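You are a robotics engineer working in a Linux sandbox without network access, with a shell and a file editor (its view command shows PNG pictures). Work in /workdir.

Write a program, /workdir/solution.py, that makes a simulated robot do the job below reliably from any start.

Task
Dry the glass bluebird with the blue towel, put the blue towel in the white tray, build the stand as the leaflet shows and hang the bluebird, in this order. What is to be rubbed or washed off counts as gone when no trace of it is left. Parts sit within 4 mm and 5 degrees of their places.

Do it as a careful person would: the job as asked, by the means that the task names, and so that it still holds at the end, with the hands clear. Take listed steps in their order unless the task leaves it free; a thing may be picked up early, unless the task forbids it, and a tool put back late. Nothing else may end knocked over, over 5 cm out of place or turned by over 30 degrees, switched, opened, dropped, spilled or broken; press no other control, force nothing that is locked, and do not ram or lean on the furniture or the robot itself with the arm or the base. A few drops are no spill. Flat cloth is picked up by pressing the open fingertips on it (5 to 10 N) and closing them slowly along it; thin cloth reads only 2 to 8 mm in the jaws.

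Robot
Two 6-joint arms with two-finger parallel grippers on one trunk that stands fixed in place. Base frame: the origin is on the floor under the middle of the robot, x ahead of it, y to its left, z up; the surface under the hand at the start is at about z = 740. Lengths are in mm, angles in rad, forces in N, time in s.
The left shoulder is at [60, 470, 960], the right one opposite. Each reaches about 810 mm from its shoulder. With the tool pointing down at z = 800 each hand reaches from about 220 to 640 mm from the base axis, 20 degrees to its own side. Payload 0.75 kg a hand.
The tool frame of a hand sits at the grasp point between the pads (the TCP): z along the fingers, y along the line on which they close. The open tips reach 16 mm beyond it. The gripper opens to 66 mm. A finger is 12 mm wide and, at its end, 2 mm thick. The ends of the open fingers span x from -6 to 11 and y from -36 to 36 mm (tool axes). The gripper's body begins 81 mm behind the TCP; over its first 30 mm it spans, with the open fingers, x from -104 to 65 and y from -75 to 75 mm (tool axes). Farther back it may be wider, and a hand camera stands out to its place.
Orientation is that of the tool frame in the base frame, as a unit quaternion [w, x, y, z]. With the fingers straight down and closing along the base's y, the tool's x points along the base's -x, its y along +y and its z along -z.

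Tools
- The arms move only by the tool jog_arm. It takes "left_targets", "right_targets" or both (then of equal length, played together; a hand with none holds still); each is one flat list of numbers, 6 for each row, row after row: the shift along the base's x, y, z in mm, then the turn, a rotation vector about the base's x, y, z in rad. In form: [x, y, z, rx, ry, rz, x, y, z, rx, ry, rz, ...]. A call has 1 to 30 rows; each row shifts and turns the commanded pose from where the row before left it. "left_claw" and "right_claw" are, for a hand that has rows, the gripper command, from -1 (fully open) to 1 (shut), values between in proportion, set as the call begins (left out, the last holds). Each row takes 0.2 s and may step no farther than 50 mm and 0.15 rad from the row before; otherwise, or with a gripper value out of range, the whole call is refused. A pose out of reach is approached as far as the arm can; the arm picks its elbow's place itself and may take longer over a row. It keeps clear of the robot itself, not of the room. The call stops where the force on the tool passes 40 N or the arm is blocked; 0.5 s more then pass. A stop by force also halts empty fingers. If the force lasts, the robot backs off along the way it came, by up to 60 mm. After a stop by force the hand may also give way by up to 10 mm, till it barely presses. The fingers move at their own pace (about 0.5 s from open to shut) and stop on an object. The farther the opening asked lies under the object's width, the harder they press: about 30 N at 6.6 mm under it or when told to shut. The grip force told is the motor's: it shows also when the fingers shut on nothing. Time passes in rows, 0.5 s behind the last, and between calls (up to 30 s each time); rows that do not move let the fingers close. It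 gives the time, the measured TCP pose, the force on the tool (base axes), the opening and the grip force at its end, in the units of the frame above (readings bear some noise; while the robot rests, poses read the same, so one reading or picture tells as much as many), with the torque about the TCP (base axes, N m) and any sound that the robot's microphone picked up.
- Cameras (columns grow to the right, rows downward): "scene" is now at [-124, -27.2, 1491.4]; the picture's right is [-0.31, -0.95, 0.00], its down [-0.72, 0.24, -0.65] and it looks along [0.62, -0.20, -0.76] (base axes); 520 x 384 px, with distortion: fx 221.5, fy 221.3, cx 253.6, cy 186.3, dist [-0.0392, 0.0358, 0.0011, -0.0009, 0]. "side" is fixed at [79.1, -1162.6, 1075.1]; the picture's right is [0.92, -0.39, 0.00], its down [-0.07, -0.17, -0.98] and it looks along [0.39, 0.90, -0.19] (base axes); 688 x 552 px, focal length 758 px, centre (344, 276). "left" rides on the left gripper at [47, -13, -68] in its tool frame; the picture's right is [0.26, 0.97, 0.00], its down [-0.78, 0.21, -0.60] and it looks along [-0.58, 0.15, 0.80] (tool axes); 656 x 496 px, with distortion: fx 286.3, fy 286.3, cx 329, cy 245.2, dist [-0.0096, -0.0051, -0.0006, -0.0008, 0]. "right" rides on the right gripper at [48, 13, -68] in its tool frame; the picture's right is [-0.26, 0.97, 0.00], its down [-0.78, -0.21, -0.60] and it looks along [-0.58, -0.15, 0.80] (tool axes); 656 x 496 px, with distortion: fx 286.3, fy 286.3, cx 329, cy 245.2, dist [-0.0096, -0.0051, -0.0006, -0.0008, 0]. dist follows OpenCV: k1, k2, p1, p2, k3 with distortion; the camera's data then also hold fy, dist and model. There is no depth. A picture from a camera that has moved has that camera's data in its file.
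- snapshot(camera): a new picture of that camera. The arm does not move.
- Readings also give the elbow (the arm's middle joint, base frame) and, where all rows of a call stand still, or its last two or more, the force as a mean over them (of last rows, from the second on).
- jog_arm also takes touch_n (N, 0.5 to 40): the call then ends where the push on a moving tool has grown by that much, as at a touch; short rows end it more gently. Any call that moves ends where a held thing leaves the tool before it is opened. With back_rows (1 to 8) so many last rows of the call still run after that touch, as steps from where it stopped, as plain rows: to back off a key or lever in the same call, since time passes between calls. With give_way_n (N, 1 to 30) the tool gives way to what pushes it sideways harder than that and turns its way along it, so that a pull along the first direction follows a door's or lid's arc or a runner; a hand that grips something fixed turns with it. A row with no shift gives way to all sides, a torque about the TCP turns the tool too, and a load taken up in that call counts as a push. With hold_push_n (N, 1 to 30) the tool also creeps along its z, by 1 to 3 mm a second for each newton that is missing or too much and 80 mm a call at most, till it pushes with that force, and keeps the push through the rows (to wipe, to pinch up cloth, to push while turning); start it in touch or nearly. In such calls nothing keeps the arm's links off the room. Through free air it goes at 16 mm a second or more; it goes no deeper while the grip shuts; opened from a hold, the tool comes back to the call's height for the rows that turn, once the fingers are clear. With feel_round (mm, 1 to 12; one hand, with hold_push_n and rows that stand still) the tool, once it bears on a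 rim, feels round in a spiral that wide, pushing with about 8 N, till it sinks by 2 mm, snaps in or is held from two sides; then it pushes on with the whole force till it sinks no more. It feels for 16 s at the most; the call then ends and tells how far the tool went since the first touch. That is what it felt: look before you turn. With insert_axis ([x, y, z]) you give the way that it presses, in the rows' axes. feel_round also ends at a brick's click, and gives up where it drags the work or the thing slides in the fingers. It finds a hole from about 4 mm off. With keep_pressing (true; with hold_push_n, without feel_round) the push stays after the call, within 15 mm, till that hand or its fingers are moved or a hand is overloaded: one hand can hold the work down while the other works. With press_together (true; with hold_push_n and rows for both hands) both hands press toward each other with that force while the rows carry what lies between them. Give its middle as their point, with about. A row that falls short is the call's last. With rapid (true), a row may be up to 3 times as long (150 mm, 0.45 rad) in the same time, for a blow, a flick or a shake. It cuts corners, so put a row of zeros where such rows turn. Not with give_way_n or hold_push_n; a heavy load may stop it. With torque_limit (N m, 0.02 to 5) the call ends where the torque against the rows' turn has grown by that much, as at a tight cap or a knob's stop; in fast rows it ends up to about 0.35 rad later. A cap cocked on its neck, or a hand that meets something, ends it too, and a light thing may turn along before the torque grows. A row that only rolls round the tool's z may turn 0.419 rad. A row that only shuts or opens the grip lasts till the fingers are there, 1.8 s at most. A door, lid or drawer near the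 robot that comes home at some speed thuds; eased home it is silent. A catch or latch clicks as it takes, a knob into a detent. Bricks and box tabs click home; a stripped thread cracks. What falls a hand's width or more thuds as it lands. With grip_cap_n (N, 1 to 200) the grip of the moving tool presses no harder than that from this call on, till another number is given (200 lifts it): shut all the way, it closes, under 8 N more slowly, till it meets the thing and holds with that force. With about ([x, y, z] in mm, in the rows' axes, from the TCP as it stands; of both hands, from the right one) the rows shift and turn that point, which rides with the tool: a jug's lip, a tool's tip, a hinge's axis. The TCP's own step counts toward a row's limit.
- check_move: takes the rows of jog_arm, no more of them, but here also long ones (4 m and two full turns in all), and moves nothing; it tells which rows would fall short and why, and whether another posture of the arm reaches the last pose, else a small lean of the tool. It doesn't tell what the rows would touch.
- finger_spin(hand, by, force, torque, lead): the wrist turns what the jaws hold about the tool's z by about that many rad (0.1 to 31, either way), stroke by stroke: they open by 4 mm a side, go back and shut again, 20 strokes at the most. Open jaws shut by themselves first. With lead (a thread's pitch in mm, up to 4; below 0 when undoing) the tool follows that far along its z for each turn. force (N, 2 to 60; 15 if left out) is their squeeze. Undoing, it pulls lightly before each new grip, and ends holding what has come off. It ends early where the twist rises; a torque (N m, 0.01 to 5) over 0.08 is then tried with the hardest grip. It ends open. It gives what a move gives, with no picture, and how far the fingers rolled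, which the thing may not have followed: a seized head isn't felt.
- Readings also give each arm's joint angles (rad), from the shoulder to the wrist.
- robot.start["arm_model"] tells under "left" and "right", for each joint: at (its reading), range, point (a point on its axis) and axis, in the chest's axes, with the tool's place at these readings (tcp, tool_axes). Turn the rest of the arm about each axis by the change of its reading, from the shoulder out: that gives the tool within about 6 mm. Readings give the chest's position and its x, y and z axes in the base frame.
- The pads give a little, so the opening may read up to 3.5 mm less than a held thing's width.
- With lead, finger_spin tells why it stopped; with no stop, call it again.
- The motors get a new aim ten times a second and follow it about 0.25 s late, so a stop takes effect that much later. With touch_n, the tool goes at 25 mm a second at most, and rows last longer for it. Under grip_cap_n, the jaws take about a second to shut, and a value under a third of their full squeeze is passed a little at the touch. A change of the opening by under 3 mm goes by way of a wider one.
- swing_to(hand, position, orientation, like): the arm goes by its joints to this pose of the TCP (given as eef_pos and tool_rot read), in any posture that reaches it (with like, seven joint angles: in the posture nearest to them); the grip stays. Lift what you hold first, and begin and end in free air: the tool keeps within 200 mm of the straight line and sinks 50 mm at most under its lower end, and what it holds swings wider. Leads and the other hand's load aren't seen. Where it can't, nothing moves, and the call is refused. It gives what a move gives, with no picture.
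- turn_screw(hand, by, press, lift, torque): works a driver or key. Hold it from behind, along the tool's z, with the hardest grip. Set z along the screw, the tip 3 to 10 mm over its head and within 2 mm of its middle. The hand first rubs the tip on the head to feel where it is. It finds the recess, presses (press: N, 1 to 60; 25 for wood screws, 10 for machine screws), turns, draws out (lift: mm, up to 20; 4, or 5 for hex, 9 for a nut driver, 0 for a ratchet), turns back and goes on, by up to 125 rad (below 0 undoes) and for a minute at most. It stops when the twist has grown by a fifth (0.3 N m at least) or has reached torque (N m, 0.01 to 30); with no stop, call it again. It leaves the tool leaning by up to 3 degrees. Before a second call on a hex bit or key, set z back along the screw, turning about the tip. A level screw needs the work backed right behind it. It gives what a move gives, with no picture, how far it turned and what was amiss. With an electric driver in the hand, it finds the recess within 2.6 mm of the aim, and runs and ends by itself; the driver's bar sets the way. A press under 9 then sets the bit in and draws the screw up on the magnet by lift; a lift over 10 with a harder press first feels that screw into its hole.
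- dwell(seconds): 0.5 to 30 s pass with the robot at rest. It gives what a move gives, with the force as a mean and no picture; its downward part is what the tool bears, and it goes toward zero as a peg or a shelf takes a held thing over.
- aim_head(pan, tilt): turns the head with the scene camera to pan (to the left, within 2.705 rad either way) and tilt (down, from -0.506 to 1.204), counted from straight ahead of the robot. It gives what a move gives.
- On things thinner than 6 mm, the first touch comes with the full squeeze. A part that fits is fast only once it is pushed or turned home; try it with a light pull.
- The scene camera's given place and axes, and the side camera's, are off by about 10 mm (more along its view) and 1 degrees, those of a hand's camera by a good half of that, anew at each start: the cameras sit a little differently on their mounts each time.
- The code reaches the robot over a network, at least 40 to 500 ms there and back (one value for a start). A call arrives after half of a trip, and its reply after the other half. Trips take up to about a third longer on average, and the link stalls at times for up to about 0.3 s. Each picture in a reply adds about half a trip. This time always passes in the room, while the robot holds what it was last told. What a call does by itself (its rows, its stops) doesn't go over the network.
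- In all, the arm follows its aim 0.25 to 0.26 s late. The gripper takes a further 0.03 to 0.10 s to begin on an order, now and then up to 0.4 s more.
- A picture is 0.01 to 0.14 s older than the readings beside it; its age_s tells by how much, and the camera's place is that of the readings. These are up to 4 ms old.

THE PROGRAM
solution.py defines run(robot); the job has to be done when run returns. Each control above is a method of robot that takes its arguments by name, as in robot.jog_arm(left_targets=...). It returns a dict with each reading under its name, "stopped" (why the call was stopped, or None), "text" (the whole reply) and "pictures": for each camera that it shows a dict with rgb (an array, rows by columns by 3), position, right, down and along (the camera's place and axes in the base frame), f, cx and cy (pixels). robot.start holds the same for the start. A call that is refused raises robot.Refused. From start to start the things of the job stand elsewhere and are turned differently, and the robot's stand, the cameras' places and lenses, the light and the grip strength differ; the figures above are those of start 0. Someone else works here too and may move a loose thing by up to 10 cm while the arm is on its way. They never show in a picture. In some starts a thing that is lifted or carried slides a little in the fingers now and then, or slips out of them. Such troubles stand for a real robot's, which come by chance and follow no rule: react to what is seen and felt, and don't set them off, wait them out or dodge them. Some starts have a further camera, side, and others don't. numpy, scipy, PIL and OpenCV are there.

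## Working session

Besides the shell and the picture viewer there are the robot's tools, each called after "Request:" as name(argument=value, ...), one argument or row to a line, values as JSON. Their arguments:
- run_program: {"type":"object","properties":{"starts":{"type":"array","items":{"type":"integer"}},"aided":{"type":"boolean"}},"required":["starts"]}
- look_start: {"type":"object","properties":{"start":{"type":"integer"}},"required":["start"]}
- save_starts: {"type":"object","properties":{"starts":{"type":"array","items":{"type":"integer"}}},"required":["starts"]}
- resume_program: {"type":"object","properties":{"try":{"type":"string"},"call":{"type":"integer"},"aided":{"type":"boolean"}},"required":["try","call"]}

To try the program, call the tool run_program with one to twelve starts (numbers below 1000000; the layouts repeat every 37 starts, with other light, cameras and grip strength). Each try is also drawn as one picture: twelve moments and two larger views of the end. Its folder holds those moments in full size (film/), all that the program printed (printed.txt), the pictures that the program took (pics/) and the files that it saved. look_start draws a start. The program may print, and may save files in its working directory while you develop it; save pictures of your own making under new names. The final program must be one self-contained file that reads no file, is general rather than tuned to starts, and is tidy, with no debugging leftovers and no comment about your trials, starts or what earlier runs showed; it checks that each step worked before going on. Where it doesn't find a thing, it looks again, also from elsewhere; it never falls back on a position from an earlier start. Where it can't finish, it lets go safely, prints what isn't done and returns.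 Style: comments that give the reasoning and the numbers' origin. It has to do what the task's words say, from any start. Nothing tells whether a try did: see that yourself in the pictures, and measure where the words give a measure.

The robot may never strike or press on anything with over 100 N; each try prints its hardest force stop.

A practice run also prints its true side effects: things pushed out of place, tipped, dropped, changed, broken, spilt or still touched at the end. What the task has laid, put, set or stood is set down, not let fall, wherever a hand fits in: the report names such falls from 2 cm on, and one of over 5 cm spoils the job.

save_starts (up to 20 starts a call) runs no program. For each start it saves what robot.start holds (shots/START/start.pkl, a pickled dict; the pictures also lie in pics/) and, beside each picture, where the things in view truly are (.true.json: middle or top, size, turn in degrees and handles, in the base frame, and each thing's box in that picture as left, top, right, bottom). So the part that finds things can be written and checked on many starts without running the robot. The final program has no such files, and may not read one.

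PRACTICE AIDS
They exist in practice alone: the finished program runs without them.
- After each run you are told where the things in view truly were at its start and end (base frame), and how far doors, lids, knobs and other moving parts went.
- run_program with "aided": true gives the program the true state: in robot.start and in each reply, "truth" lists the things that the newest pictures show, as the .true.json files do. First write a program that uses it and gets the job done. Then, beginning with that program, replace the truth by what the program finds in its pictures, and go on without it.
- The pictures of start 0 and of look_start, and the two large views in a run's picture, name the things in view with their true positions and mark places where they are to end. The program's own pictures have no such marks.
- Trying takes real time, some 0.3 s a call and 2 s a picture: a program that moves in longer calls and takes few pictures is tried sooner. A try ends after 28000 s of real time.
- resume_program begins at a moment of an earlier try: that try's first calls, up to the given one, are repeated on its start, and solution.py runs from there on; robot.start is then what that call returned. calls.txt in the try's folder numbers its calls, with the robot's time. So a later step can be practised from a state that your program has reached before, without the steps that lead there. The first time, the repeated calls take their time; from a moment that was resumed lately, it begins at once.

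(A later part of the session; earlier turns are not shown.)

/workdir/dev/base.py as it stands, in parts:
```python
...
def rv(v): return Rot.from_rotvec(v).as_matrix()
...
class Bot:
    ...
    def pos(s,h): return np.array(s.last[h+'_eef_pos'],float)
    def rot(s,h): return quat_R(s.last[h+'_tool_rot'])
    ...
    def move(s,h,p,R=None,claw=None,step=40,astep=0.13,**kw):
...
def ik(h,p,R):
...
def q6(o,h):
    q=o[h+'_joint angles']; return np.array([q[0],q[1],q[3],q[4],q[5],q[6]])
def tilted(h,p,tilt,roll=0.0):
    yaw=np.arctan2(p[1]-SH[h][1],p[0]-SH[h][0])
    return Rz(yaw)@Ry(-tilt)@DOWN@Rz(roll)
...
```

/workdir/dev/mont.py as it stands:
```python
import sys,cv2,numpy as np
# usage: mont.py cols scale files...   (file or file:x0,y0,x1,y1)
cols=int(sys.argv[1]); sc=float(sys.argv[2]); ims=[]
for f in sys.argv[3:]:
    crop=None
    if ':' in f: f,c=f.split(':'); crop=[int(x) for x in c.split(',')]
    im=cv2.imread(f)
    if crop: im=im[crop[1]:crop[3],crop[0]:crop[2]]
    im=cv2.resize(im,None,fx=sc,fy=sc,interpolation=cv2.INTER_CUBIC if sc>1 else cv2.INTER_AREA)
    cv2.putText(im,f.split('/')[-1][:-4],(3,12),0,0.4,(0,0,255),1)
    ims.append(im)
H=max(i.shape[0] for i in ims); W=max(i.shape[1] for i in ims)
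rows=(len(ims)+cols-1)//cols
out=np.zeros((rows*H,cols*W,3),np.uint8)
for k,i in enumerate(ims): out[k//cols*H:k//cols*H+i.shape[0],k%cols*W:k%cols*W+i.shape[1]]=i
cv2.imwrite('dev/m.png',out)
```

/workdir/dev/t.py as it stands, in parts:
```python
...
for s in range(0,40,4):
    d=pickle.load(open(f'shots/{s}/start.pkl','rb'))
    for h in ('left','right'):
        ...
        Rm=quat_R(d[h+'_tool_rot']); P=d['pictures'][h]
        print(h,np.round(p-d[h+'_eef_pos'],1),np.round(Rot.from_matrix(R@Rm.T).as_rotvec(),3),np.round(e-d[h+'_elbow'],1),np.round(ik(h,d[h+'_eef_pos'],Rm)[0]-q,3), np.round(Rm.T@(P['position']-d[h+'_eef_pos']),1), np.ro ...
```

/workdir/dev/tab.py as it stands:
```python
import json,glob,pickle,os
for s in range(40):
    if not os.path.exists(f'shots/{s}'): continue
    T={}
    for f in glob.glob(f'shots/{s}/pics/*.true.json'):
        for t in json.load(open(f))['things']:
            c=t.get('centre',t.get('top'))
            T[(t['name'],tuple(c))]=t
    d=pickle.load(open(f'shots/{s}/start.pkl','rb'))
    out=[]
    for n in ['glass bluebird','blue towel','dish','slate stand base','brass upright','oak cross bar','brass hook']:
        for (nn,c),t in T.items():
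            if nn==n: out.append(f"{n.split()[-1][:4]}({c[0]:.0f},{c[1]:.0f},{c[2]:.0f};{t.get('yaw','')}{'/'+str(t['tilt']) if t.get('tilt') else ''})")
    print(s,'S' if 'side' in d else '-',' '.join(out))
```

View /workdir/dev/m2.png

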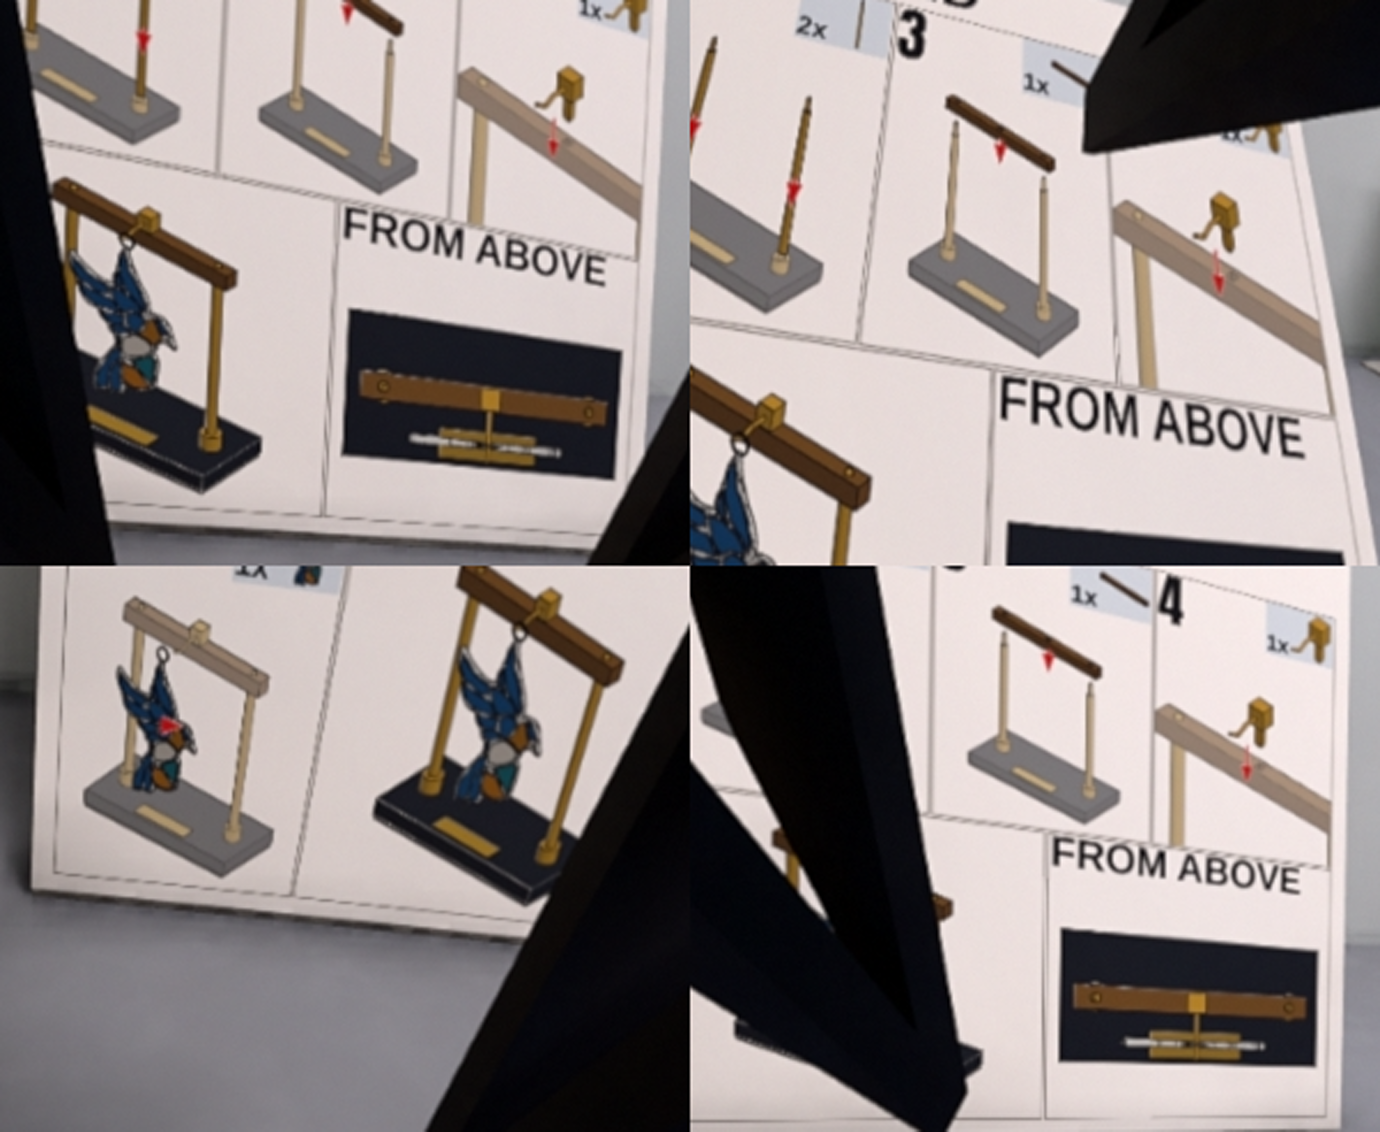

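View /workdir/dev/m.png

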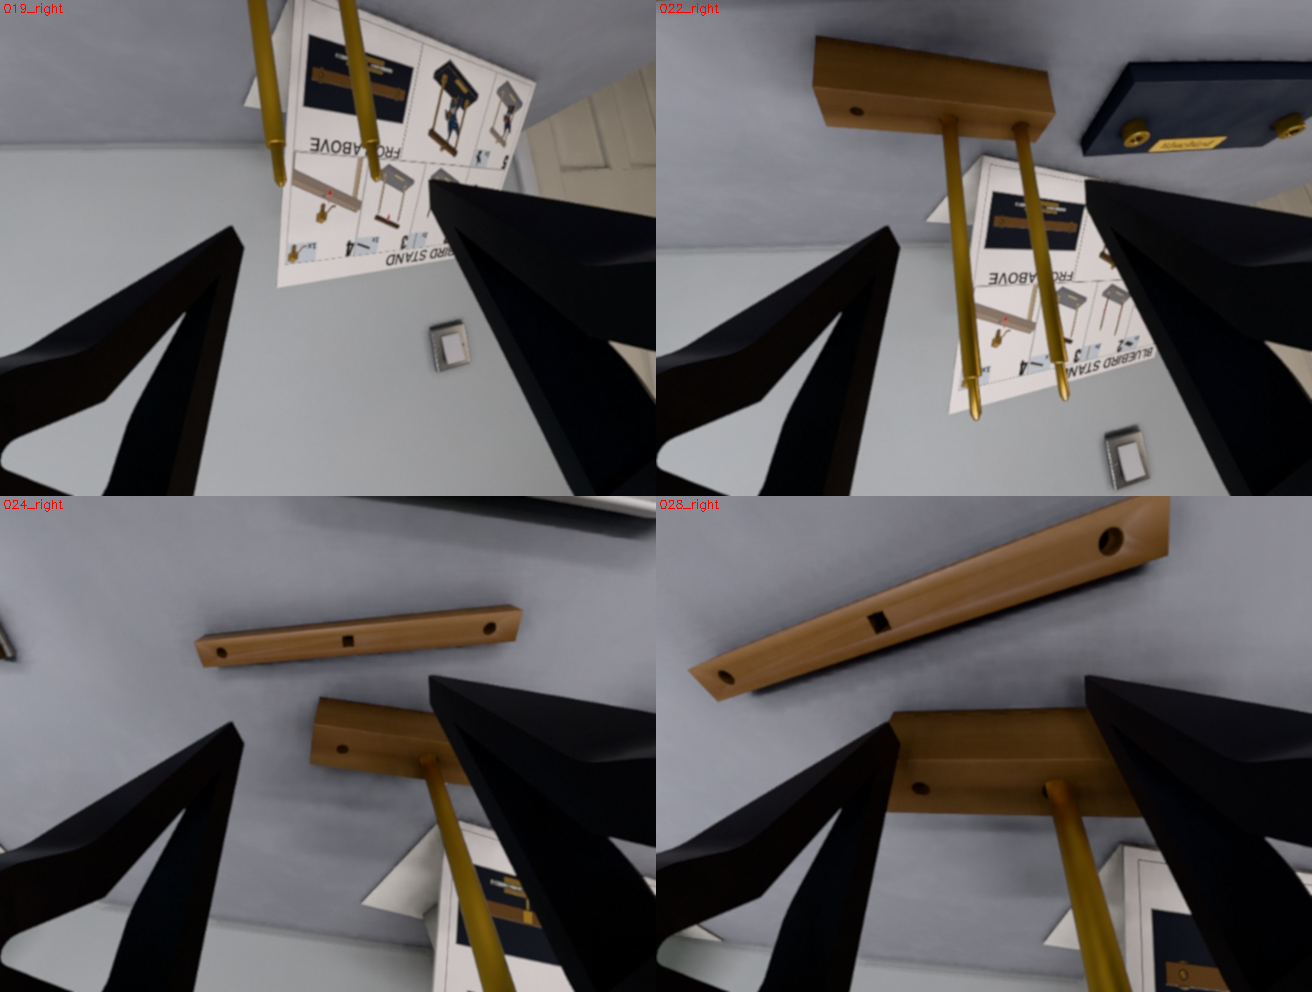

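```bash
cd /workdir
cat > dev/e1.py <<'E'
def run(robot):
    b = Bot(robot); L=[]
    def step(h,d,w=(0,0,0),n=1,**kw):
        p,R=b.cmd[h]; d=np.array(d,float); w=np.array(w,float)
        b.last=robot.jog_arm(**{h+'_targets':[float(x) for x in list(d/n)+list(w/n)]*n},**kw)
        b.cmd[h]=(p+d,rv(w)@R)
        rec(h,d,w)
    def rec(h,d,w):
        qc=ik(h,*b.cmd[h])[0]; qm=ik(h,b.pos(h),b.rot(h))[0]
        print(np.round(d,1),np.round(w,2),'err',np.round(b.pos(h)-b.cmd[h][0],1),'dq',np.round(1000*(q6(b.last,h)-qc)),'q',q6(b.last,h),'F',b.last[h+'_wrist_force'],b.last['clock'])
    h='left'
    b.move(h,[400,60,850],tilted(h,[400,60],0.4))
    rec(h,[0,0,0],[0,0,0])
    for k in range(2):
        b.last=robot.dwell(seconds=2); rec(h,[0,0,0],[0,0,0])
    for ax in range(3):
        for sgn in (1,-1,-1,1):
            for k in range(4):
                d=np.zeros(3); d[ax]=2*sgn; step(h,d)
    for ax in range(3):
        for sgn in (1,-1):
            d=np.zeros(3); d[ax]=30*sgn; step(h,d,n=1); step(h,d,n=10)
    for ax in range(3):
        for sgn in (1,-1):
            for k in range(3):
                w=np.zeros(3); w[ax]=.02*sgn; step(h,[0,0,0],w)
E
cat dev/base.py dev/e1.py > solution.py
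```

```text
(no output)
```

Request:
run_program(
  starts=[1],
)

```text
start 1: the program ran to its end; ended at 81 s after 81 calls; force stops 0; side effects: none; picture: runs/006_start1/film.png
truly, at the start (base frame, mm): blue towel middle [383.0, 50.0, 748.0], its own corners [[316.0, 131.0, 746.0], [316.0, -32.0, 750.0], [455.0, -21.0, 748.0], [455.0, 121.0, 755.0]], 83% lying open; glass bluebird middle [491.0, 220.0, 787.0], turned -90.0 degrees; dish top [380.0, -245.0, 744.0], turned -89.0 degrees; slate stand base middle [584.0, 0.0, 757.0], turned 102.0 degrees; brass upright middle [595.0, -180.0, 847.0], turned -90.0 degrees; brass upright middle [595.0, -230.0, 847.0], turned -90.0 degrees; oak cross bar middle [534.0, -292.0, 748.0], turned 103.0 degrees; brass hook middle [424.0, -74.0, 746.0], turned 78.0 degrees; mailer left front ear middle [344.0, -779.0, 741.0], turned to -0.0 degrees (shut 90.0, open 0.0); mailer left inner wall middle [440.0, -683.0, 741.0], turned to 0.0 degrees (shut 90.0, open 0.0); mailer left wall top middle [440.0, -723.0, 741.0], turned to 0.0 degrees (shut 90.0, open 0.0); mailer left outer wall middle [440.0, -764.0, 741.0], turned to -0.0 degrees (shut 90.0, open 0.0); heart case middle [375.0, -555.0, 748.0], turned -90.0 degrees; wax pot middle [470.0, -555.0, 748.0], turned -90.0 degrees; mailer front wall middle [343.0, -900.0, 741.0], turned to -0.0 degrees (shut 90.0, open 0.0); mailer left back ear middle [535.0, -779.0, 741.0], turned to 0.0 degrees (shut 90.0, open 0.0)
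truly, at the end (base frame, mm): blue towel middle [383.0, 50.0, 748.0], its own corners [[316.0, 131.0, 746.0], [316.0, -32.0, 750.0], [455.0, -21.0, 748.0], [455.0, 121.0, 755.0]], 83% lying open; glass bluebird middle [491.0, 220.0, 787.0], turned -90.0 degrees; dish top [380.0, -245.0, 744.0], turned -89.0 degrees; slate stand base middle [584.0, 0.0, 757.0], turned 102.0 degrees; brass upright middle [595.0, -180.0, 847.0], turned -90.0 degrees; brass upright middle [595.0, -230.0, 847.0], turned -90.0 degrees; oak cross bar middle [534.0, -292.0, 748.0], turned 103.0 degrees; brass hook middle [424.0, -74.0, 746.0], turned 78.0 degrees; mailer left front ear middle [344.0, -779.0, 741.0], turned to -0.0 degrees (shut 90.0, open 0.0); mailer left inner wall middle [440.0, -683.0, 741.0], turned to 0.0 degrees (shut 90.0, open 0.0); mailer left wall top middle [440.0, -723.0, 741.0], turned to 0.0 degrees (shut 90.0, open 0.0); mailer left outer wall middle [440.0, -764.0, 741.0], turned to -0.0 degrees (shut 90.0, open 0.0); heart case middle [375.0, -555.0, 748.0], turned -90.0 degrees; wax pot middle [470.0, -555.0, 748.0], turned -90.0 degrees; mailer front wall middle [343.0, -900.0, 741.0], turned to -0.0 degrees (shut 90.0, open 0.0); mailer left back ear middle [535.0, -779.0, 741.0], turned to 0.0 degrees (shut 90.0, open 0.0)
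truly, parts that move: mailer left front ear turns from 90 (shut) to 0 (open) degrees: -0 at the start, -0 to -0 on the way, -0 at the end; mailer left inner wall turns from 90 (shut) to 0 (open) degrees: 0 at the start, 0 to 0 on the way, 0 at the end; mailer left wall top turns from 90 (shut) to 0 (open) degrees: 0 at the start, 0 to 0 on the way, 0 at the end; mailer left outer wall turns from 90 (shut) to 0 (open) degrees: -0 at the start, -0 to -0 on the way, -0 at the end; mailer front wall turns from 90 (shut) to 0 (open) degrees: -0 at the start, -0 to -0 on the way, -0 at the end; mailer left back ear turns from 90 (shut) to 0 (open) degrees: 0 at the start, 0 to 0 on the way, 0 at the end
 1.2] 67.6
[0. 0. 0.] [0.02 0.   0.  ] err [-1.3  3.7 -1. ] dq [ -7.  -6.  12.  24.  -1. -22.] q [ 0.887  0.527  1.576 -0.04   0.691  0.028] F [-7.2, 9.6, 0.7] 68.4
[0. 0. 0.] [-0.02  0.    0.  ] err [-1.3  0.2 -0.8] dq [ -2.   1.   0.  16.   3. -18.] q [ 0.887  0.527  1.58  -0.028  0.67   0.017] F [2.6, -3.9, 1.4] 69.3
[0. 0. 0.] [-0.02  0.    0.  ] err [-1.4  0.9 -3.9] dq [ -3.   7.  -0.  16.   2. -20.] q [ 0.881  0.527  1.595 -0.007  0.644 -0.002] F [4.8, -6.7, 0.7] 70.1
[0. 0. 0.] [-0.02  0.    0.  ] err [-1.4  1.6 -6.9] dq [ -2.  13.  -2.  12.   6. -19.] q [ 0.876  0.527  1.609  0.012  0.623 -0.019] F [5.5, -7.9, -1.8] 70.9
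[0. 0. 0.] [0.   0.02 0.  ] err [-3.4  3.1 -7.5] dq [ -5.   8.  11.  23.  -3. -25.] q [ 0.867  0.527  1.609  0.051  0.635 -0.047] F [-2.3, 2.4, -3.4] 71.7
[0. 0. 0.] [0.   0.02 0.  ] err [-2.9  4.1 -6.3] dq [ -7.   3.  15.  28.  -6. -30.] q [ 0.859  0.527  1.6    0.082  0.653 -0.073] F [-7.0, 5.5, -2.0] 72.7
[0. 0. 0.] [0.   0.02 0.  ] err [-2.8  2.9 -2. ] dq [ -5.  -3.   9.  17.   2. -23.] q [ 0.855  0.527  1.581  0.096  0.682 -0.084] F [-7.7, 8.0, 0.6] 73.5
[0. 0. 0.] [ 0.   -0.02  0.  ] err [ 1.   1.8 -1. ] dq [-11.   3.  -4.  28.   8. -30.] q [ 0.855  0.527  1.581  0.082  0.667 -0.073] F [4.0, -3.7, 1.8] 74.3
[0. 0. 0.] [ 0.   -0.02  0.  ] err [-0.4  2.3 -3.9] dq [ -8.   8.  -3.  23.  10. -27.] q [ 0.864  0.527  1.595  0.051  0.648 -0.049] F [5.6, -6.3, 0.6] 75.1
[0. 0. 0.] [ 0.   -0.02  0.  ] err [-1.1  2.5 -6.6] dq [ -7.  13.  -4.  28.  11. -31.] q [ 0.871  0.527  1.607  0.028  0.628 -0.031] F [7.3, -7.9, -1.8] 75.9
[0. 0. 0.] [0.   0.   0.02] err [-1.7  3.4 -8.6] dq [ -8.  13.   5.  30.  -1. -34.] q [0.874 0.527 1.616 0.014 0.616 0.   ] F [8.9, -8.8, -1.6] 76.7
[0. 0. 0.] [0.   0.   0.02] err [-1.8  4.1 -9.1] dq [ -9.  13.  10.  29.  -2. -38.] q [ 0.876  0.527  1.62  -0.002  0.616  0.031] F [1.5, -0.7, -4.5] 77.7
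[0. 0. 0.] [0.   0.   0.02] err [-2.2  4.6 -9.2] dq [ -9.  13.  10.  30.   1. -35.] q [ 0.88   0.527  1.62  -0.017  0.62   0.068] F [3.8, -2.9, -1.7] 78.5
[0. 0. 0.] [ 0.    0.   -0.02] err [-3.3  3.7 -9. ] dq [ -4.  11.  10.  21.   0. -24.] q [ 0.881  0.525  1.62  -0.01   0.618  0.045] F [4.5, -6.1, -2.4] 79.3
[0. 0. 0.] [ 0.    0.   -0.02] err [-2.4  3.4 -8.6] dq [ -6.  11.   9.  21.  -3. -27.] q [0.876 0.525 1.62  0.005 0.614 0.007] F [2.3, -2.5, -2.8] 80.1
[0. 0. 0.] [ 0.    0.   -0.02] err [-2.6  3.2 -8.4] dq [ -5.  11.   9.  30.  -3. -31.] q [ 0.873  0.525  1.62   0.03   0.614 -0.031] F [1.0, -2.3, -2.9] 80.9
```

```bash
cd /workdir; cat $(ls -d runs/*/ | tail -1)printed.txt
```

```text
left to [400  60 850] err [-2.4  4.9  1.7] [ 0.02  0.59 -0.33] F [-4.0, 3.6, 3.2] t 2.2
[0 0 0] [0 0 0] err [-2.4  4.9  1.7] dq [ -7. -15.  17.  21.   4. -28.] q [ 0.871  0.499  1.628  0.021  0.621 -0.028] F [-4.0, 3.6, 3.2] 2.2
[0 0 0] [0 0 0] err [-2.4  3.9  1.6] dq [ -7. -13.  17.  26.   1. -30.] q [ 0.871  0.501  1.628  0.026  0.618 -0.03 ] F [-3.3, 3.3, 2.9] 4.8
[0 0 0] [0 0 0] err [-2.3  3.8  1.4] dq [ -7. -13.  17.  26.  -1. -30.] q [ 0.871  0.501  1.628  0.026  0.616 -0.03 ] F [-2.2, 2.8, 3.1] 7.4
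[2. 0. 0.] [0. 0. 0.] err [-4.5  4.2 -0.8] dq [ -4. -11.  23.  24.  -4. -26.] q [ 0.871  0.506  1.627  0.026  0.616 -0.031] F [-7.4, 8.5, 1.6] 8.2
[2. 0. 0.] [0. 0. 0.] err [-4.   3.3 -0.8] dq [ -5. -10.  20.  24.  -7. -25.] q [ 0.867  0.511  1.618  0.028  0.616 -0.035] F [-7.5, 9.5, 0.9] 9.0
[2. 0. 0.] [0. 0. 0.] err [-3.1  3.9 -1. ] dq [ -6. -10.  22.  24.  -8. -27.] q [ 0.862  0.515  1.613  0.031  0.618 -0.042] F [-8.0, 9.1, 0.4] 9.8
[2. 0. 0.] [0. 0. 0.] err [-3.8  3.2 -1.4] dq [ -3.  -8.  21.  24.  -8. -25.] q [ 0.862  0.52   1.606  0.033  0.621 -0.045] F [-8.5, 8.6, -0.3] 10.6
[-2.  0.  0.] [0. 0. 0.] err [-1.8  3.3 -1.4] dq [ -6.  -5.  15.  26.  -5. -30.] q [ 0.862  0.52   1.606  0.033  0.621 -0.045] F [-4.4, 5.2, -0.6] 11.4
[-2.  0.  0.] [0. 0. 0.] err [-0.3  2.9 -1.4] dq [-10.  -1.   8.  29.  -2. -32.] q [ 0.862  0.52   1.606  0.033  0.621 -0.042] F [1.3, -1.2, 2.0] 12.2
[-2.  0.  0.] [0. 0. 0.] err [-0.2  1.3 -1.4] dq [ -8.   3.   2.  29.   1. -30.] q [ 0.867  0.52   1.606  0.031  0.621 -0.035] F [3.7, -4.1, 1.6] 13.0
[-2.  0.  0.] [0. 0. 0.] err [ 0.2  1.3 -2.6] dq [ -7.   6.  -2.  30.   4. -31.] q [ 0.871  0.52   1.609  0.03   0.621 -0.031] F [5.7, -5.8, 0.9] 13.8
[-2.  0.  0.] [0. 0. 0.] err [-0.2  2.3 -4.9] dq [ -9.  10.   1.  30.   2. -33.] q [ 0.873  0.52   1.618  0.028  0.616 -0.028] F [5.3, -6.2, -0.3] 14.6
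[-2.  0.  0.] [0. 0. 0.] err [-0.9  2.4 -6.8] dq [ -9.  13.   2.  29.   2. -31.] q [ 0.876  0.52   1.625  0.024  0.614 -0.021] F [6.7, -6.8, -2.2] 15.4
[-2.  0.  0.] [0. 0. 0.] err [-0.2  3.8 -8.5] dq [-11.  15.   2.  31.   2. -34.] q [ 0.878  0.518  1.632  0.024  0.611 -0.019] F [7.9, -9.5, -2.3] 16.2
[-2.  0.  0.] [0. 0. 0.] err [ -1.4   3.4 -10.2] dq [ -9.  19.   1.  30.   3. -32.] q [ 0.883  0.518  1.637  0.021  0.609 -0.012] F [9.4, -9.5, -2.6] 17.0
[2. 0. 0.] [0. 0. 0.] err [ -3.4   3.4 -10.1] dq [ -6.  15.   7.  28.   0. -25.] q [ 0.883  0.518  1.637  0.021  0.609 -0.01 ] F [1.8, -2.5, -3.6] 17.8
[2. 0. 0.] [0. 0. 0.] err [-4.9  3.6 -9.8] dq [ -2.  11.  14.  26.  -3. -24.] q [ 0.883  0.518  1.637  0.021  0.609 -0.014] F [-2.9, 2.6, -4.1] 18.6
[2. 0. 0.] [0. 0. 0.] err [-4.6  3.7 -8.6] dq [ -2.   8.  17.  23.  -5. -24.] q [ 0.88   0.518  1.634  0.021  0.609 -0.019] F [-4.2, 5.3, -3.0] 19.4
[2. 0. 0.] [0. 0. 0.] err [-4.9  4.4 -8.3] dq [ -4.   4.  21.  24.  -8. -26.] q [ 0.874  0.518  1.632  0.024  0.609 -0.026] F [-3.6, 4.0, -3.1] 20.1
[0. 2. 0.] [0. 0. 0.] err [-3.8  3.5 -8.1] dq [ -5.   9.  14.  24.  -5. -27.] q [ 0.871  0.518  1.632  0.026  0.609 -0.031] F [0.5, -1.6, -2.7] 20.9
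[0. 2. 0.] [0. 0. 0.] err [-2.7  2.1 -8.2] dq [ -4.  12.   6.  24.  -1. -27.] q [ 0.869  0.517  1.632  0.028  0.609 -0.035] F [6.1, -6.2, -3.4] 21.7
[0. 2. 0.] [0. 0. 0.] err [-2.8  2.2 -9.2] dq [ -4.  16.   3.  24.   2. -27.] q [ 0.866  0.517  1.637  0.03   0.609 -0.04 ] F [8.7, -9.8, -2.4] 22.5
[0. 2. 0.] [0. 0. 0.] err [ -3.2   1.7 -10.6] dq [ -3.  20.   1.  23.   2. -25.] q [ 0.864  0.517  1.642  0.031  0.606 -0.042] F [7.9, -10.5, -3.1] 23.3
[ 0. -2.  0.] [0. 0. 0.] err [ -3.5   4.1 -11. ] dq [ -6.  16.  10.  25.  -1. -29.] q [ 0.864  0.517  1.644  0.031  0.606 -0.042] F [2.5, -2.8, -4.6] 24.1
[ 0. -2.  0.] [0. 0. 0.] err [ -3.4   5.9 -10.5] dq [ -9.  12.  16.  27.  -4. -32.] q [ 0.864  0.517  1.642  0.031  0.606 -0.04 ] F [-1.4, 3.0, -4.3] 24.9
[ 0. -2.  0.] [0. 0. 0.] err [-2.8  5.8 -8.9] dq [-10.   8.  19.  29.  -7. -33.] q [ 0.866  0.517  1.637  0.031  0.607 -0.037] F [-3.5, 4.5, -3.3] 25.7
[ 0. -2.  0.] [0. 0. 0.] err [-2.3  5.5 -6.3] dq [ -9.   3.  17.  30.  -6. -33.] q [ 0.869  0.517  1.628  0.03   0.611 -0.033] F [-4.7, 5.5, -1.9] 26.5
[ 0. -2.  0.] [0. 0. 0.] err [-2.1  4.3 -4.2] dq [ -8.  -1.  18.  30.  -8. -32.] q [ 0.873  0.517  1.621  0.028  0.613 -0.028] F [-6.1, 7.6, -1.1] 27.3
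[ 0. -2.  0.] [0. 0. 0.] err [-1.5  4.  -1.5] dq [-10.  -5.  18.  30.  -6. -32.] q [ 0.874  0.517  1.613  0.026  0.618 -0.024] F [-7.4, 8.7, -0.3] 28.1
[ 0. -2.  0.] [0. 0. 0.] err [-1.9  4.2 -1.5] dq [ -9.  -7.  19.  29.  -7. -31.] q [ 0.878  0.52   1.606  0.023  0.62  -0.019] F [-8.5, 10.3, 0.1] 28.9
[ 0. -2.  0.] [0. 0. 0.] err [-1.2  5.1 -1. ] dq [-12.  -9.  20.  30.  -8. -33.] q [ 0.878  0.522  1.599  0.023  0.623 -0.017] F [-8.1, 10.0, 1.3] 29.7
[0. 2. 0.] [0. 0. 0.] err [-1.3  3.  -1. ] dq [ -7.  -3.  12.  29.  -4. -29.] q [ 0.88   0.524  1.599  0.023  0.623 -0.017] F [-2.0, 3.8, 1.5] 30.5
[0. 2. 0.] [0. 0. 0.] err [-1.3  1.  -1. ] dq [ -4.   2.   4.  27.  -1. -25.] q [ 0.88   0.524  1.599  0.023  0.623 -0.017] F [3.1, -3.6, 1.3] 31.3
[0. 2. 0.] [0. 0. 0.] err [-2.1  0.6 -3.3] dq [ -3.   4.   3.  25.   0. -25.] q [ 0.878  0.522  1.606  0.023  0.621 -0.021] F [5.0, -5.9, 0.4] 32.1
[0. 2. 0.] [0. 0. 0.] err [-2.2  0.8 -5. ] dq [ -2.   8.   2.  23.   1. -24.] q [ 0.876  0.522  1.613  0.023  0.618 -0.024] F [5.4, -7.1, -0.3] 32.9
[0. 0. 2.] [0. 0. 0.] err [-1.9  1.2 -7. ] dq [ -4.  12.   4.  24.  -4. -26.] q [ 0.874  0.522  1.613  0.024  0.618 -0.026] F [3.8, -4.3, -1.9] 33.7
[0. 0. 2.] [0. 0. 0.] err [-2.2  1.5 -9.1] dq [ -4.  15.   6.  24.  -7. -26.] q [ 0.874  0.522  1.613  0.024  0.62  -0.026] F [5.7, -6.7, -4.8] 34.5
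[0. 0. 2.] [0. 0. 0.] err [ -2.4   1.8 -11.2] dq [ -4.  19.   8.  24. -12. -26.] q [ 0.874  0.522  1.614  0.024  0.621 -0.026] F [7.4, -9.7, -4.3] 35.3
[0. 0. 2.] [0. 0. 0.] err [ -3.4   3.1 -13.8] dq [ -4.  22.  10.  24.  -8. -28.] q [ 0.874  0.522  1.614  0.024  0.63  -0.028] F [2.6, -4.5, -7.1] 36.1
[ 0.  0. -2.] [0. 0. 0.] err [ -3.3   3.1 -11.6] dq [ -4.  19.   8.  24.  -3. -28.] q [ 0.874  0.522  1.614  0.024  0.63  -0.028] F [3.7, -6.2, -4.6] 36.9
[ 0.  0. -2.] [0. 0. 0.] err [-2.9  3.4 -9.4] dq [ -5.  15.   6.  24.   3. -28.] q [ 0.873  0.522  1.613  0.024  0.63  -0.028] F [1.8, -2.8, -2.8] 37.7
[ 0.  0. -2.] [0. 0. 0.] err [-1.9  2.8 -6.8] dq [ -5.  10.   5.  26.   3. -28.] q [ 0.873  0.52   1.614  0.026  0.625 -0.028] F [3.5, -3.3, -0.1] 38.5
[ 0.  0. -2.] [0. 0. 0.] err [-1.3  2.2 -4.4] dq [ -5.   6.   3.  26.   3. -28.] q [ 0.873  0.52   1.614  0.026  0.62  -0.028] F [4.7, -5.7, 0.4] 39.3
[ 0.  0. -2.] [0. 0. 0.] err [-0.9  1.5 -2.1] dq [ -5.   3.   2.  26.   1. -28.] q [ 0.873  0.52   1.614  0.026  0.613 -0.028] F [2.9, -3.2, 2.4] 40.1
[ 0.  0. -2.] [0. 0. 0.] err [-0.5  1.   0.1] dq [ -5.  -1.   0.  26.   2. -30.] q [ 0.873  0.52   1.614  0.026  0.609 -0.03 ] F [2.9, -3.4, 2.5] 40.9
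[ 0.  0. -2.] [0. 0. 0.] err [-0.2  0.3  2.4] dq [ -5.  -4.   1.  26.   2. -30.] q [ 0.873  0.52   1.616  0.026  0.604 -0.03 ] F [3.0, -3.0, 4.4] 41.7
[ 0.  0. -2.] [0. 0. 0.] err [-0.2  0.9  3.3] dq [ -5.  -8.   4.  26.   0. -30.] q [ 0.873  0.52   1.621  0.026  0.597 -0.03 ] F [1.0, -2.1, 4.1] 42.5
[0. 0. 2.] [0. 0. 0.] err [-0.2  1.   1. ] dq [ -5.  -4.   6.  26.  -5. -30.] q [ 0.873  0.52   1.621  0.026  0.597 -0.03 ] F [-2.8, 2.3, 0.7] 43.2
[0. 0. 2.] [0. 0. 0.] err [-0.7  1.2 -1.5] dq [ -5.  -1.   7.  26.  -7. -30.] q [ 0.873  0.52   1.621  0.026  0.6   -0.03 ] F [-3.3, 3.1, 1.4] 44.0
[0. 0. 2.] [0. 0. 0.] err [-1.6  2.  -3.8] dq [ -5.   5.   9.  26.  -6. -30.] q [ 0.873  0.522  1.621  0.026  0.606 -0.03 ] F [1.3, -0.9, -1.5] 44.9
[0. 0. 2.] [0. 0. 0.] err [-1.8  2.6 -6.4] dq [ -5.   8.  10.  26.  -6. -30.] q [ 0.873  0.522  1.621  0.026  0.611 -0.03 ] F [0.8, 0.2, -2.7] 45.6
[30.  0.  0.] [0. 0. 0.] err [-1.2  5.7 -1.7] dq [-11.  -8.  22.  23.  -9. -27.] q [ 0.819  0.562  1.531  0.054  0.654 -0.096] F [-8.1, 8.3, 0.5] 46.4
[30.  0.  0.] [0. 0. 0.] err [-3.8  2.9 -1.5] dq [ -5.  -7.  19.  24.  -5. -22.] q [ 0.78   0.627  1.412  0.079  0.712 -0.15 ] F [-10.8, 9.8, 0.2] 49.0
[-30.   0.   0.] [0. 0. 0.] err [ -3.9   1.  -13.2] dq [ -3.  25.  -3.  28.   4. -29.] q [ 0.827  0.595  1.506  0.059  0.667 -0.098] F [9.9, -11.4, -3.1] 49.8
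[-30.   0.   0.] [0. 0. 0.] err [ -1.4   4.1 -12. ] dq [ -9.  20.   5.  30.  -1. -33.] q [ 0.869  0.534  1.616  0.03   0.616 -0.033] F [9.9, -10.3, -4.3] 52.4
[ 0. 30.  0.] [0. 0. 0.] err [ -0.9   3.7 -10.9] dq [ -8.  20.   2.  27.   1. -30.] q [ 0.826  0.471  1.723  0.059  0.571 -0.098] F [9.0, -8.2, -3.6] 53.2
[ 0. 30.  0.] [0. 0. 0.] err [-2.1  1.4 -9. ] dq [ -7.  20.  -2.  33.   6. -35.] q [ 0.778  0.414  1.819  0.105  0.536 -0.183] F [8.4, -9.6, -4.0] 55.8
[  0. -30.   0.] [0. 0. 0.] err [-3.1  2.7 -0.1] dq [ -7.  -8.  16.  34.  -5. -37.] q [ 0.827  0.443  1.737  0.066  0.565 -0.105] F [-7.1, 8.0, 0.2] 56.6
[  0. -30.   0.] [0. 0. 0.] err [-1.9  3.5 -0.8] dq [ -7.  -6.  16.  28.  -6. -31.] q [ 0.871  0.508  1.627  0.028  0.611 -0.031] F [-7.7, 8.5, 0.8] 59.2
[ 0.  0. 30.] [0. 0. 0.] err [ -3.9   5.  -16.4] dq [ -7.  22.  19.  28. -10. -30.] q [ 0.871  0.487  1.6    0.028  0.686 -0.03 ] F [-0.1, -0.1, -7.0] 60.0
[ 0.  0. 30.] [0. 0. 0.] err [ -3.    4.5 -16.8] dq [ -7.  22.  18.  24.  -8. -24.] q [ 0.871  0.445  1.559  0.024  0.77  -0.024] F [1.0, 0.1, -7.4] 62.6
[  0.   0. -30.] [0. 0. 0.] err [0.  1.5 3. ] dq [ -7.  -8.   4.  24.   0. -24.] q [ 0.871  0.457  1.585  0.024  0.696 -0.024] F [1.8, -1.7, 4.3] 63.4
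[  0.   0. -30.] [0. 0. 0.] err [0.7 1.2 4.8] dq [ -7. -10.   2.  24.   4. -26.] q [ 0.871  0.504  1.613  0.024  0.621 -0.026] F [1.1, -1.9, 4.6] 66.0
[0. 0. 0.] [0.02 0.   0.  ] err [-1.5  2.1  1. ] dq [ -6. -10.  18.  25. -12. -23.] q [ 0.878  0.51   1.613  0.002  0.63  -0.005] F [-5.4, 6.3, 2.3] 66.8
[0. 0. 0.] [0.02 0.   0.  ] err [-1.5  4.2 -1.2] dq [ -9.  -8.  19.  25. -11. -26.] q [ 0.88   0.518  1.599 -0.019  0.656  0.009] F [-7.0, 10.3, 1.2] 67.6
[0. 0. 0.] [0.02 0.   0.  ] err [-1.3  3.7 -1. ] dq [ -7.  -6.  12.  24.  -1. -22.] q [ 0.887  0.527  1.576 -0.04   0.691  0.028] F [-7.2, 9.6, 0.7] 68.4
[0. 0. 0.] [-0.02  0.    0.  ] err [-1.3  0.2 -0.8] dq [ -2.   1.   0.  16.   3. -18.] q [ 0.887  0.527  1.58  -0.028  0.67   0.017] F [2.6, -3.9, 1.4] 69.3
[0. 0. 0.] [-0.02  0.    0.  ] err [-1.4  0.9 -3.9] dq [ -3.   7.  -0.  16.   2. -20.] q [ 0.881  0.527  1.595 -0.007  0.644 -0.002] F [4.8, -6.7, 0.7] 70.1
[0. 0. 0.] [-0.02  0.    0.  ] err [-1.4  1.6 -6.9] dq [ -2.  13.  -2.  12.   6. -19.] q [ 0.876  0.527  1.609  0.012  0.623 -0.019] F [5.5, -7.9, -1.8] 70.9
[0. 0. 0.] [0.   0.02 0.  ] err [-3.4  3.1 -7.5] dq [ -5.   8.  11.  23.  -3. -25.] q [ 0.867  0.527  1.609  0.051  0.635 -0.047] F [-2.3, 2.4, -3.4] 71.7
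[0. 0. 0.] [0.   0.02 0.  ] err [-2.9  4.1 -6.3] dq [ -7.   3.  15.  28.  -6. -30.] q [ 0.859  0.527  1.6    0.082  0.653 -0.073] F [-7.0, 5.5, -2.0] 72.7
[0. 0. 0.] [0.   0.02 0.  ] err [-2.8  2.9 -2. ] dq [ -5.  -3.   9.  17.   2. -23.] q [ 0.855  0.527  1.581  0.096  0.682 -0.084] F [-7.7, 8.0, 0.6] 73.5
[0. 0. 0.] [ 0.   -0.02  0.  ] err [ 1.   1.8 -1. ] dq [-11.   3.  -4.  28.   8. -30.] q [ 0.855  0.527  1.581  0.082  0.667 -0.073] F [4.0, -3.7, 1.8] 74.3
[0. 0. 0.] [ 0.   -0.02  0.  ] err [-0.4  2.3 -3.9] dq [ -8.   8.  -3.  23.  10. -27.] q [ 0.864  0.527  1.595  0.051  0.648 -0.049] F [5.6, -6.3, 0.6] 75.1
[0. 0. 0.] [ 0.   -0.02  0.  ] err [-1.1  2.5 -6.6] dq [ -7.  13.  -4.  28.  11. -31.] q [ 0.871  0.527  1.607  0.028  0.628 -0.031] F [7.3, -7.9, -1.8] 75.9
[0. 0. 0.] [0.   0.   0.02] err [-1.7  3.4 -8.6] dq [ -8.  13.   5.  30.  -1. -34.] q [0.874 0.527 1.616 0.014 0.616 0.   ] F [8.9, -8.8, -1.6] 76.7
[0. 0. 0.] [0.   0.   0.02] err [-1.8  4.1 -9.1] dq [ -9.  13.  10.  29.  -2. -38.] q [ 0.876  0.527  1.62  -0.002  0.616  0.031] F [1.5, -0.7, -4.5] 77.7
[0. 0. 0.] [0.   0.   0.02] err [-2.2  4.6 -9.2] dq [ -9.  13.  10.  30.   1. -35.] q [ 0.88   0.527  1.62  -0.017  0.62   0.068] F [3.8, -2.9, -1.7] 78.5
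[0. 0. 0.] [ 0.    0.   -0.02] err [-3.3  3.7 -9. ] dq [ -4.  11.  10.  21.   0. -24.] q [ 0.881  0.525  1.62  -0.01   0.618  0.045] F [4.5, -6.1, -2.4] 79.3
[0. 0. 0.] [ 0.    0.   -0.02] err [-2.4  3.4 -8.6] dq [ -6.  11.   9.  21.  -3. -27.] q [0.876 0.525 1.62  0.005 0.614 0.007] F [2.3, -2.5, -2.8] 80.1
[0. 0. 0.] [ 0.    0.   -0.02] err [-2.6  3.2 -8.4] dq [ -5.  11.   9.  30.  -3. -31.] q [ 0.873  0.525  1.62   0.03   0.614 -0.031] F [1.0, -2.3, -2.9] 80.9
```

```bash
cd /workdir; P=runs/005_start1/pics; python3 dev/mont.py 2 3 $P/014_left.png:240,70,470,240 $P/012_left.png:300,30,530,200 $P/004_left.png:220,120,450,290 runs/004_start1/pics/026_right.png:260,110,490,280 
```

```text
(no output)
```

View /workdir/dev/m.png

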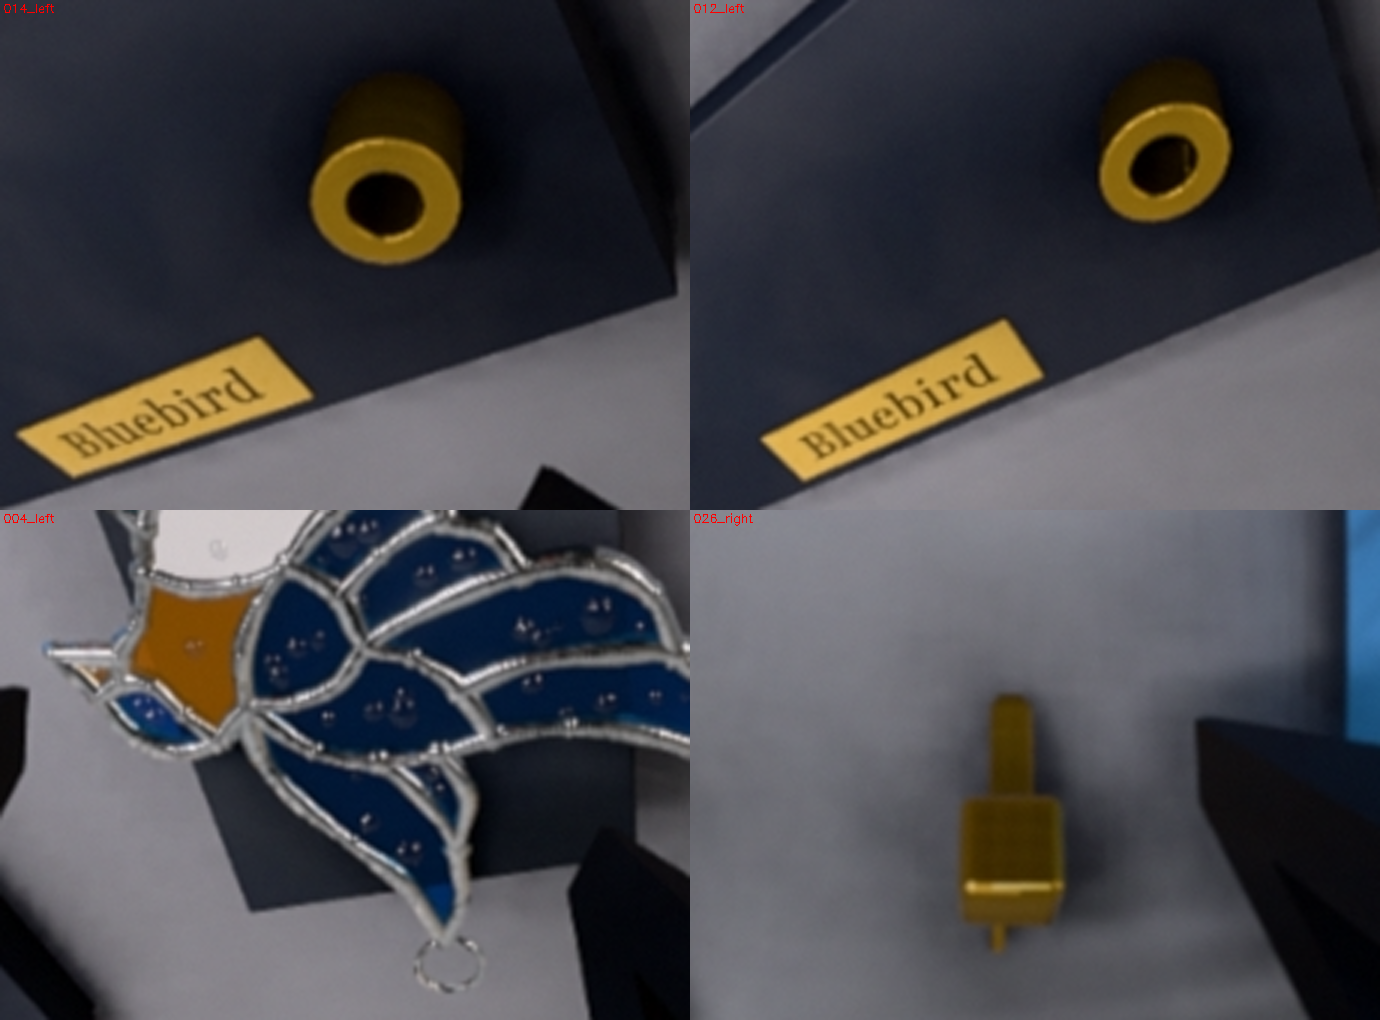

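```bash
cd /workdir; cat > dev/ortho0.py <<'E'
import sys; sys.path.insert(0,'dev')
from base import *
def proj(P,X):
    d=X-P['position']; x=d@P['right']; y=d@P['down']; z=d@P['along']; x=x/z; y=y/z
    k1,k2,p1,p2,k3=P.get('dist',np.zeros(5)); r=x*x+y*y; f=1+r*(k1+r*(k2+r*k3))
    return np.stack([P['cx']+P['f']*(x*f+2*p1*x*y+p2*(r+2*x*x)),P['cy']+P.get('fy',P['f'])*(y*f+p1*(r+2*y*y)+2*p2*x*y)],-1)
def ortho(P,z,x0=0,x1=1000,y0=-700,y1=500,res=2):
    xs=np.arange(x1,x0,-res); ys=np.arange(y1,y0,-res)
    X=np.stack(np.broadcast_arrays(xs[:,None],ys[None,:],z),-1).astype(float)
    u=proj(P,X).astype(np.float32)
    im=cv2.remap(P['rgb'][...,::-1].copy(),u[...,0],u[...,1],cv2.INTER_CUBIC)
    for x in range(x0,x1,100):
        r=int((x1-x)/res); cv2.line(im,(0,r),(12,r),(0,255,255)); cv2.putText(im,str(x),(14,r+4),0,.35,(0,255,255))
    for y in range(y0,y1,100):
        c=int((y1-y)/res); cv2.line(im,(c,0),(c,12),(0,255,255)); cv2.putText(im,str(y),(c-10,24),0,.35,(0,255,255))
    return im
if __name__=='__main__':
    ims=[]
    for s,z in [(1,740),(2,740),(2,833),(19,740)]:
        d=pickle.load(open(f'shots/{s}/start.pkl','rb'))
        ims.append(ortho(d['pictures']['scene'],z))
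    cv2.imwrite('dev/m.png',np.vstack([np.hstack(ims[:2]),np.hstack(ims[2:])]))
E
python3 dev/ortho0.py; grep -h -o '"name": "bluebird stand leaflet[^}]*}' shots/*/pics/*.true.json | head -5; grep -h -o '"name": "[^"]*"' shots/*/pics/*.true.json | sort | uniq -c
```

```text
"name": "bluebird stand leaflet", "centre": [707.0, -52.0, 873.0], "size": [420.0, 193.0, 265.0], "yaw": -94.0, "tilt": 0, "foot_top_z": [740.0, 1005.0], "box": [-11, 298, 326, 508]}
"name": "bluebird stand leaflet", "centre": [707.0, -52.0, 873.0], "size": [420.0, 193.0, 265.0], "yaw": -94.0, "tilt": 0, "foot_top_z": [740.0, 1005.0]}
"name": "bluebird stand leaflet", "centre": [707.0, -52.0, 873.0], "size": [420.0, 193.0, 265.0], "yaw": -94.0, "tilt": 0, "foot_top_z": [740.0, 1005.0], "box": [200, 58, 308, 136]}
"name": "bluebird stand leaflet", "centre": [707.0, -52.0, 873.0], "size": [420.0, 193.0, 265.0], "yaw": -94.0, "tilt": 0, "foot_top_z": [740.0, 1005.0], "box": [352, 138, 571, 363]}
"name": "bluebird stand leaflet", "centre": [756.0, -102.0, 873.0], "size": [420.0, 193.0, 265.0], "yaw": -78.0, "tilt": 0, "foot_top_z": [740.0, 1005.0], "box": [73, 283, 278, 487]}
    160 "name": "blue towel"
     16 "name": "bluebird stand leaflet"
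    152 "name": "brass hook"
    320 "name": "brass upright"
     24 "name": "buffer"
    160 "name": "dish"
    160 "name": "glass bluebird"
    124 "name": "heart case"
     16 "name": "mailer back wall"
    104 "name": "mailer front wall"
    132 "name": "mailer left back ear"
    136 "name": "mailer left front ear"
    136 "name": "mailer left inner wall"
    136 "name": "mailer left outer wall"
    136 "name": "mailer left wall top"
     44 "name": "mailer"
    160 "name": "oak cross bar"
    160 "name": "slate stand base"
    116 "name": "wax pot"
     24 "name": "white tray"
```

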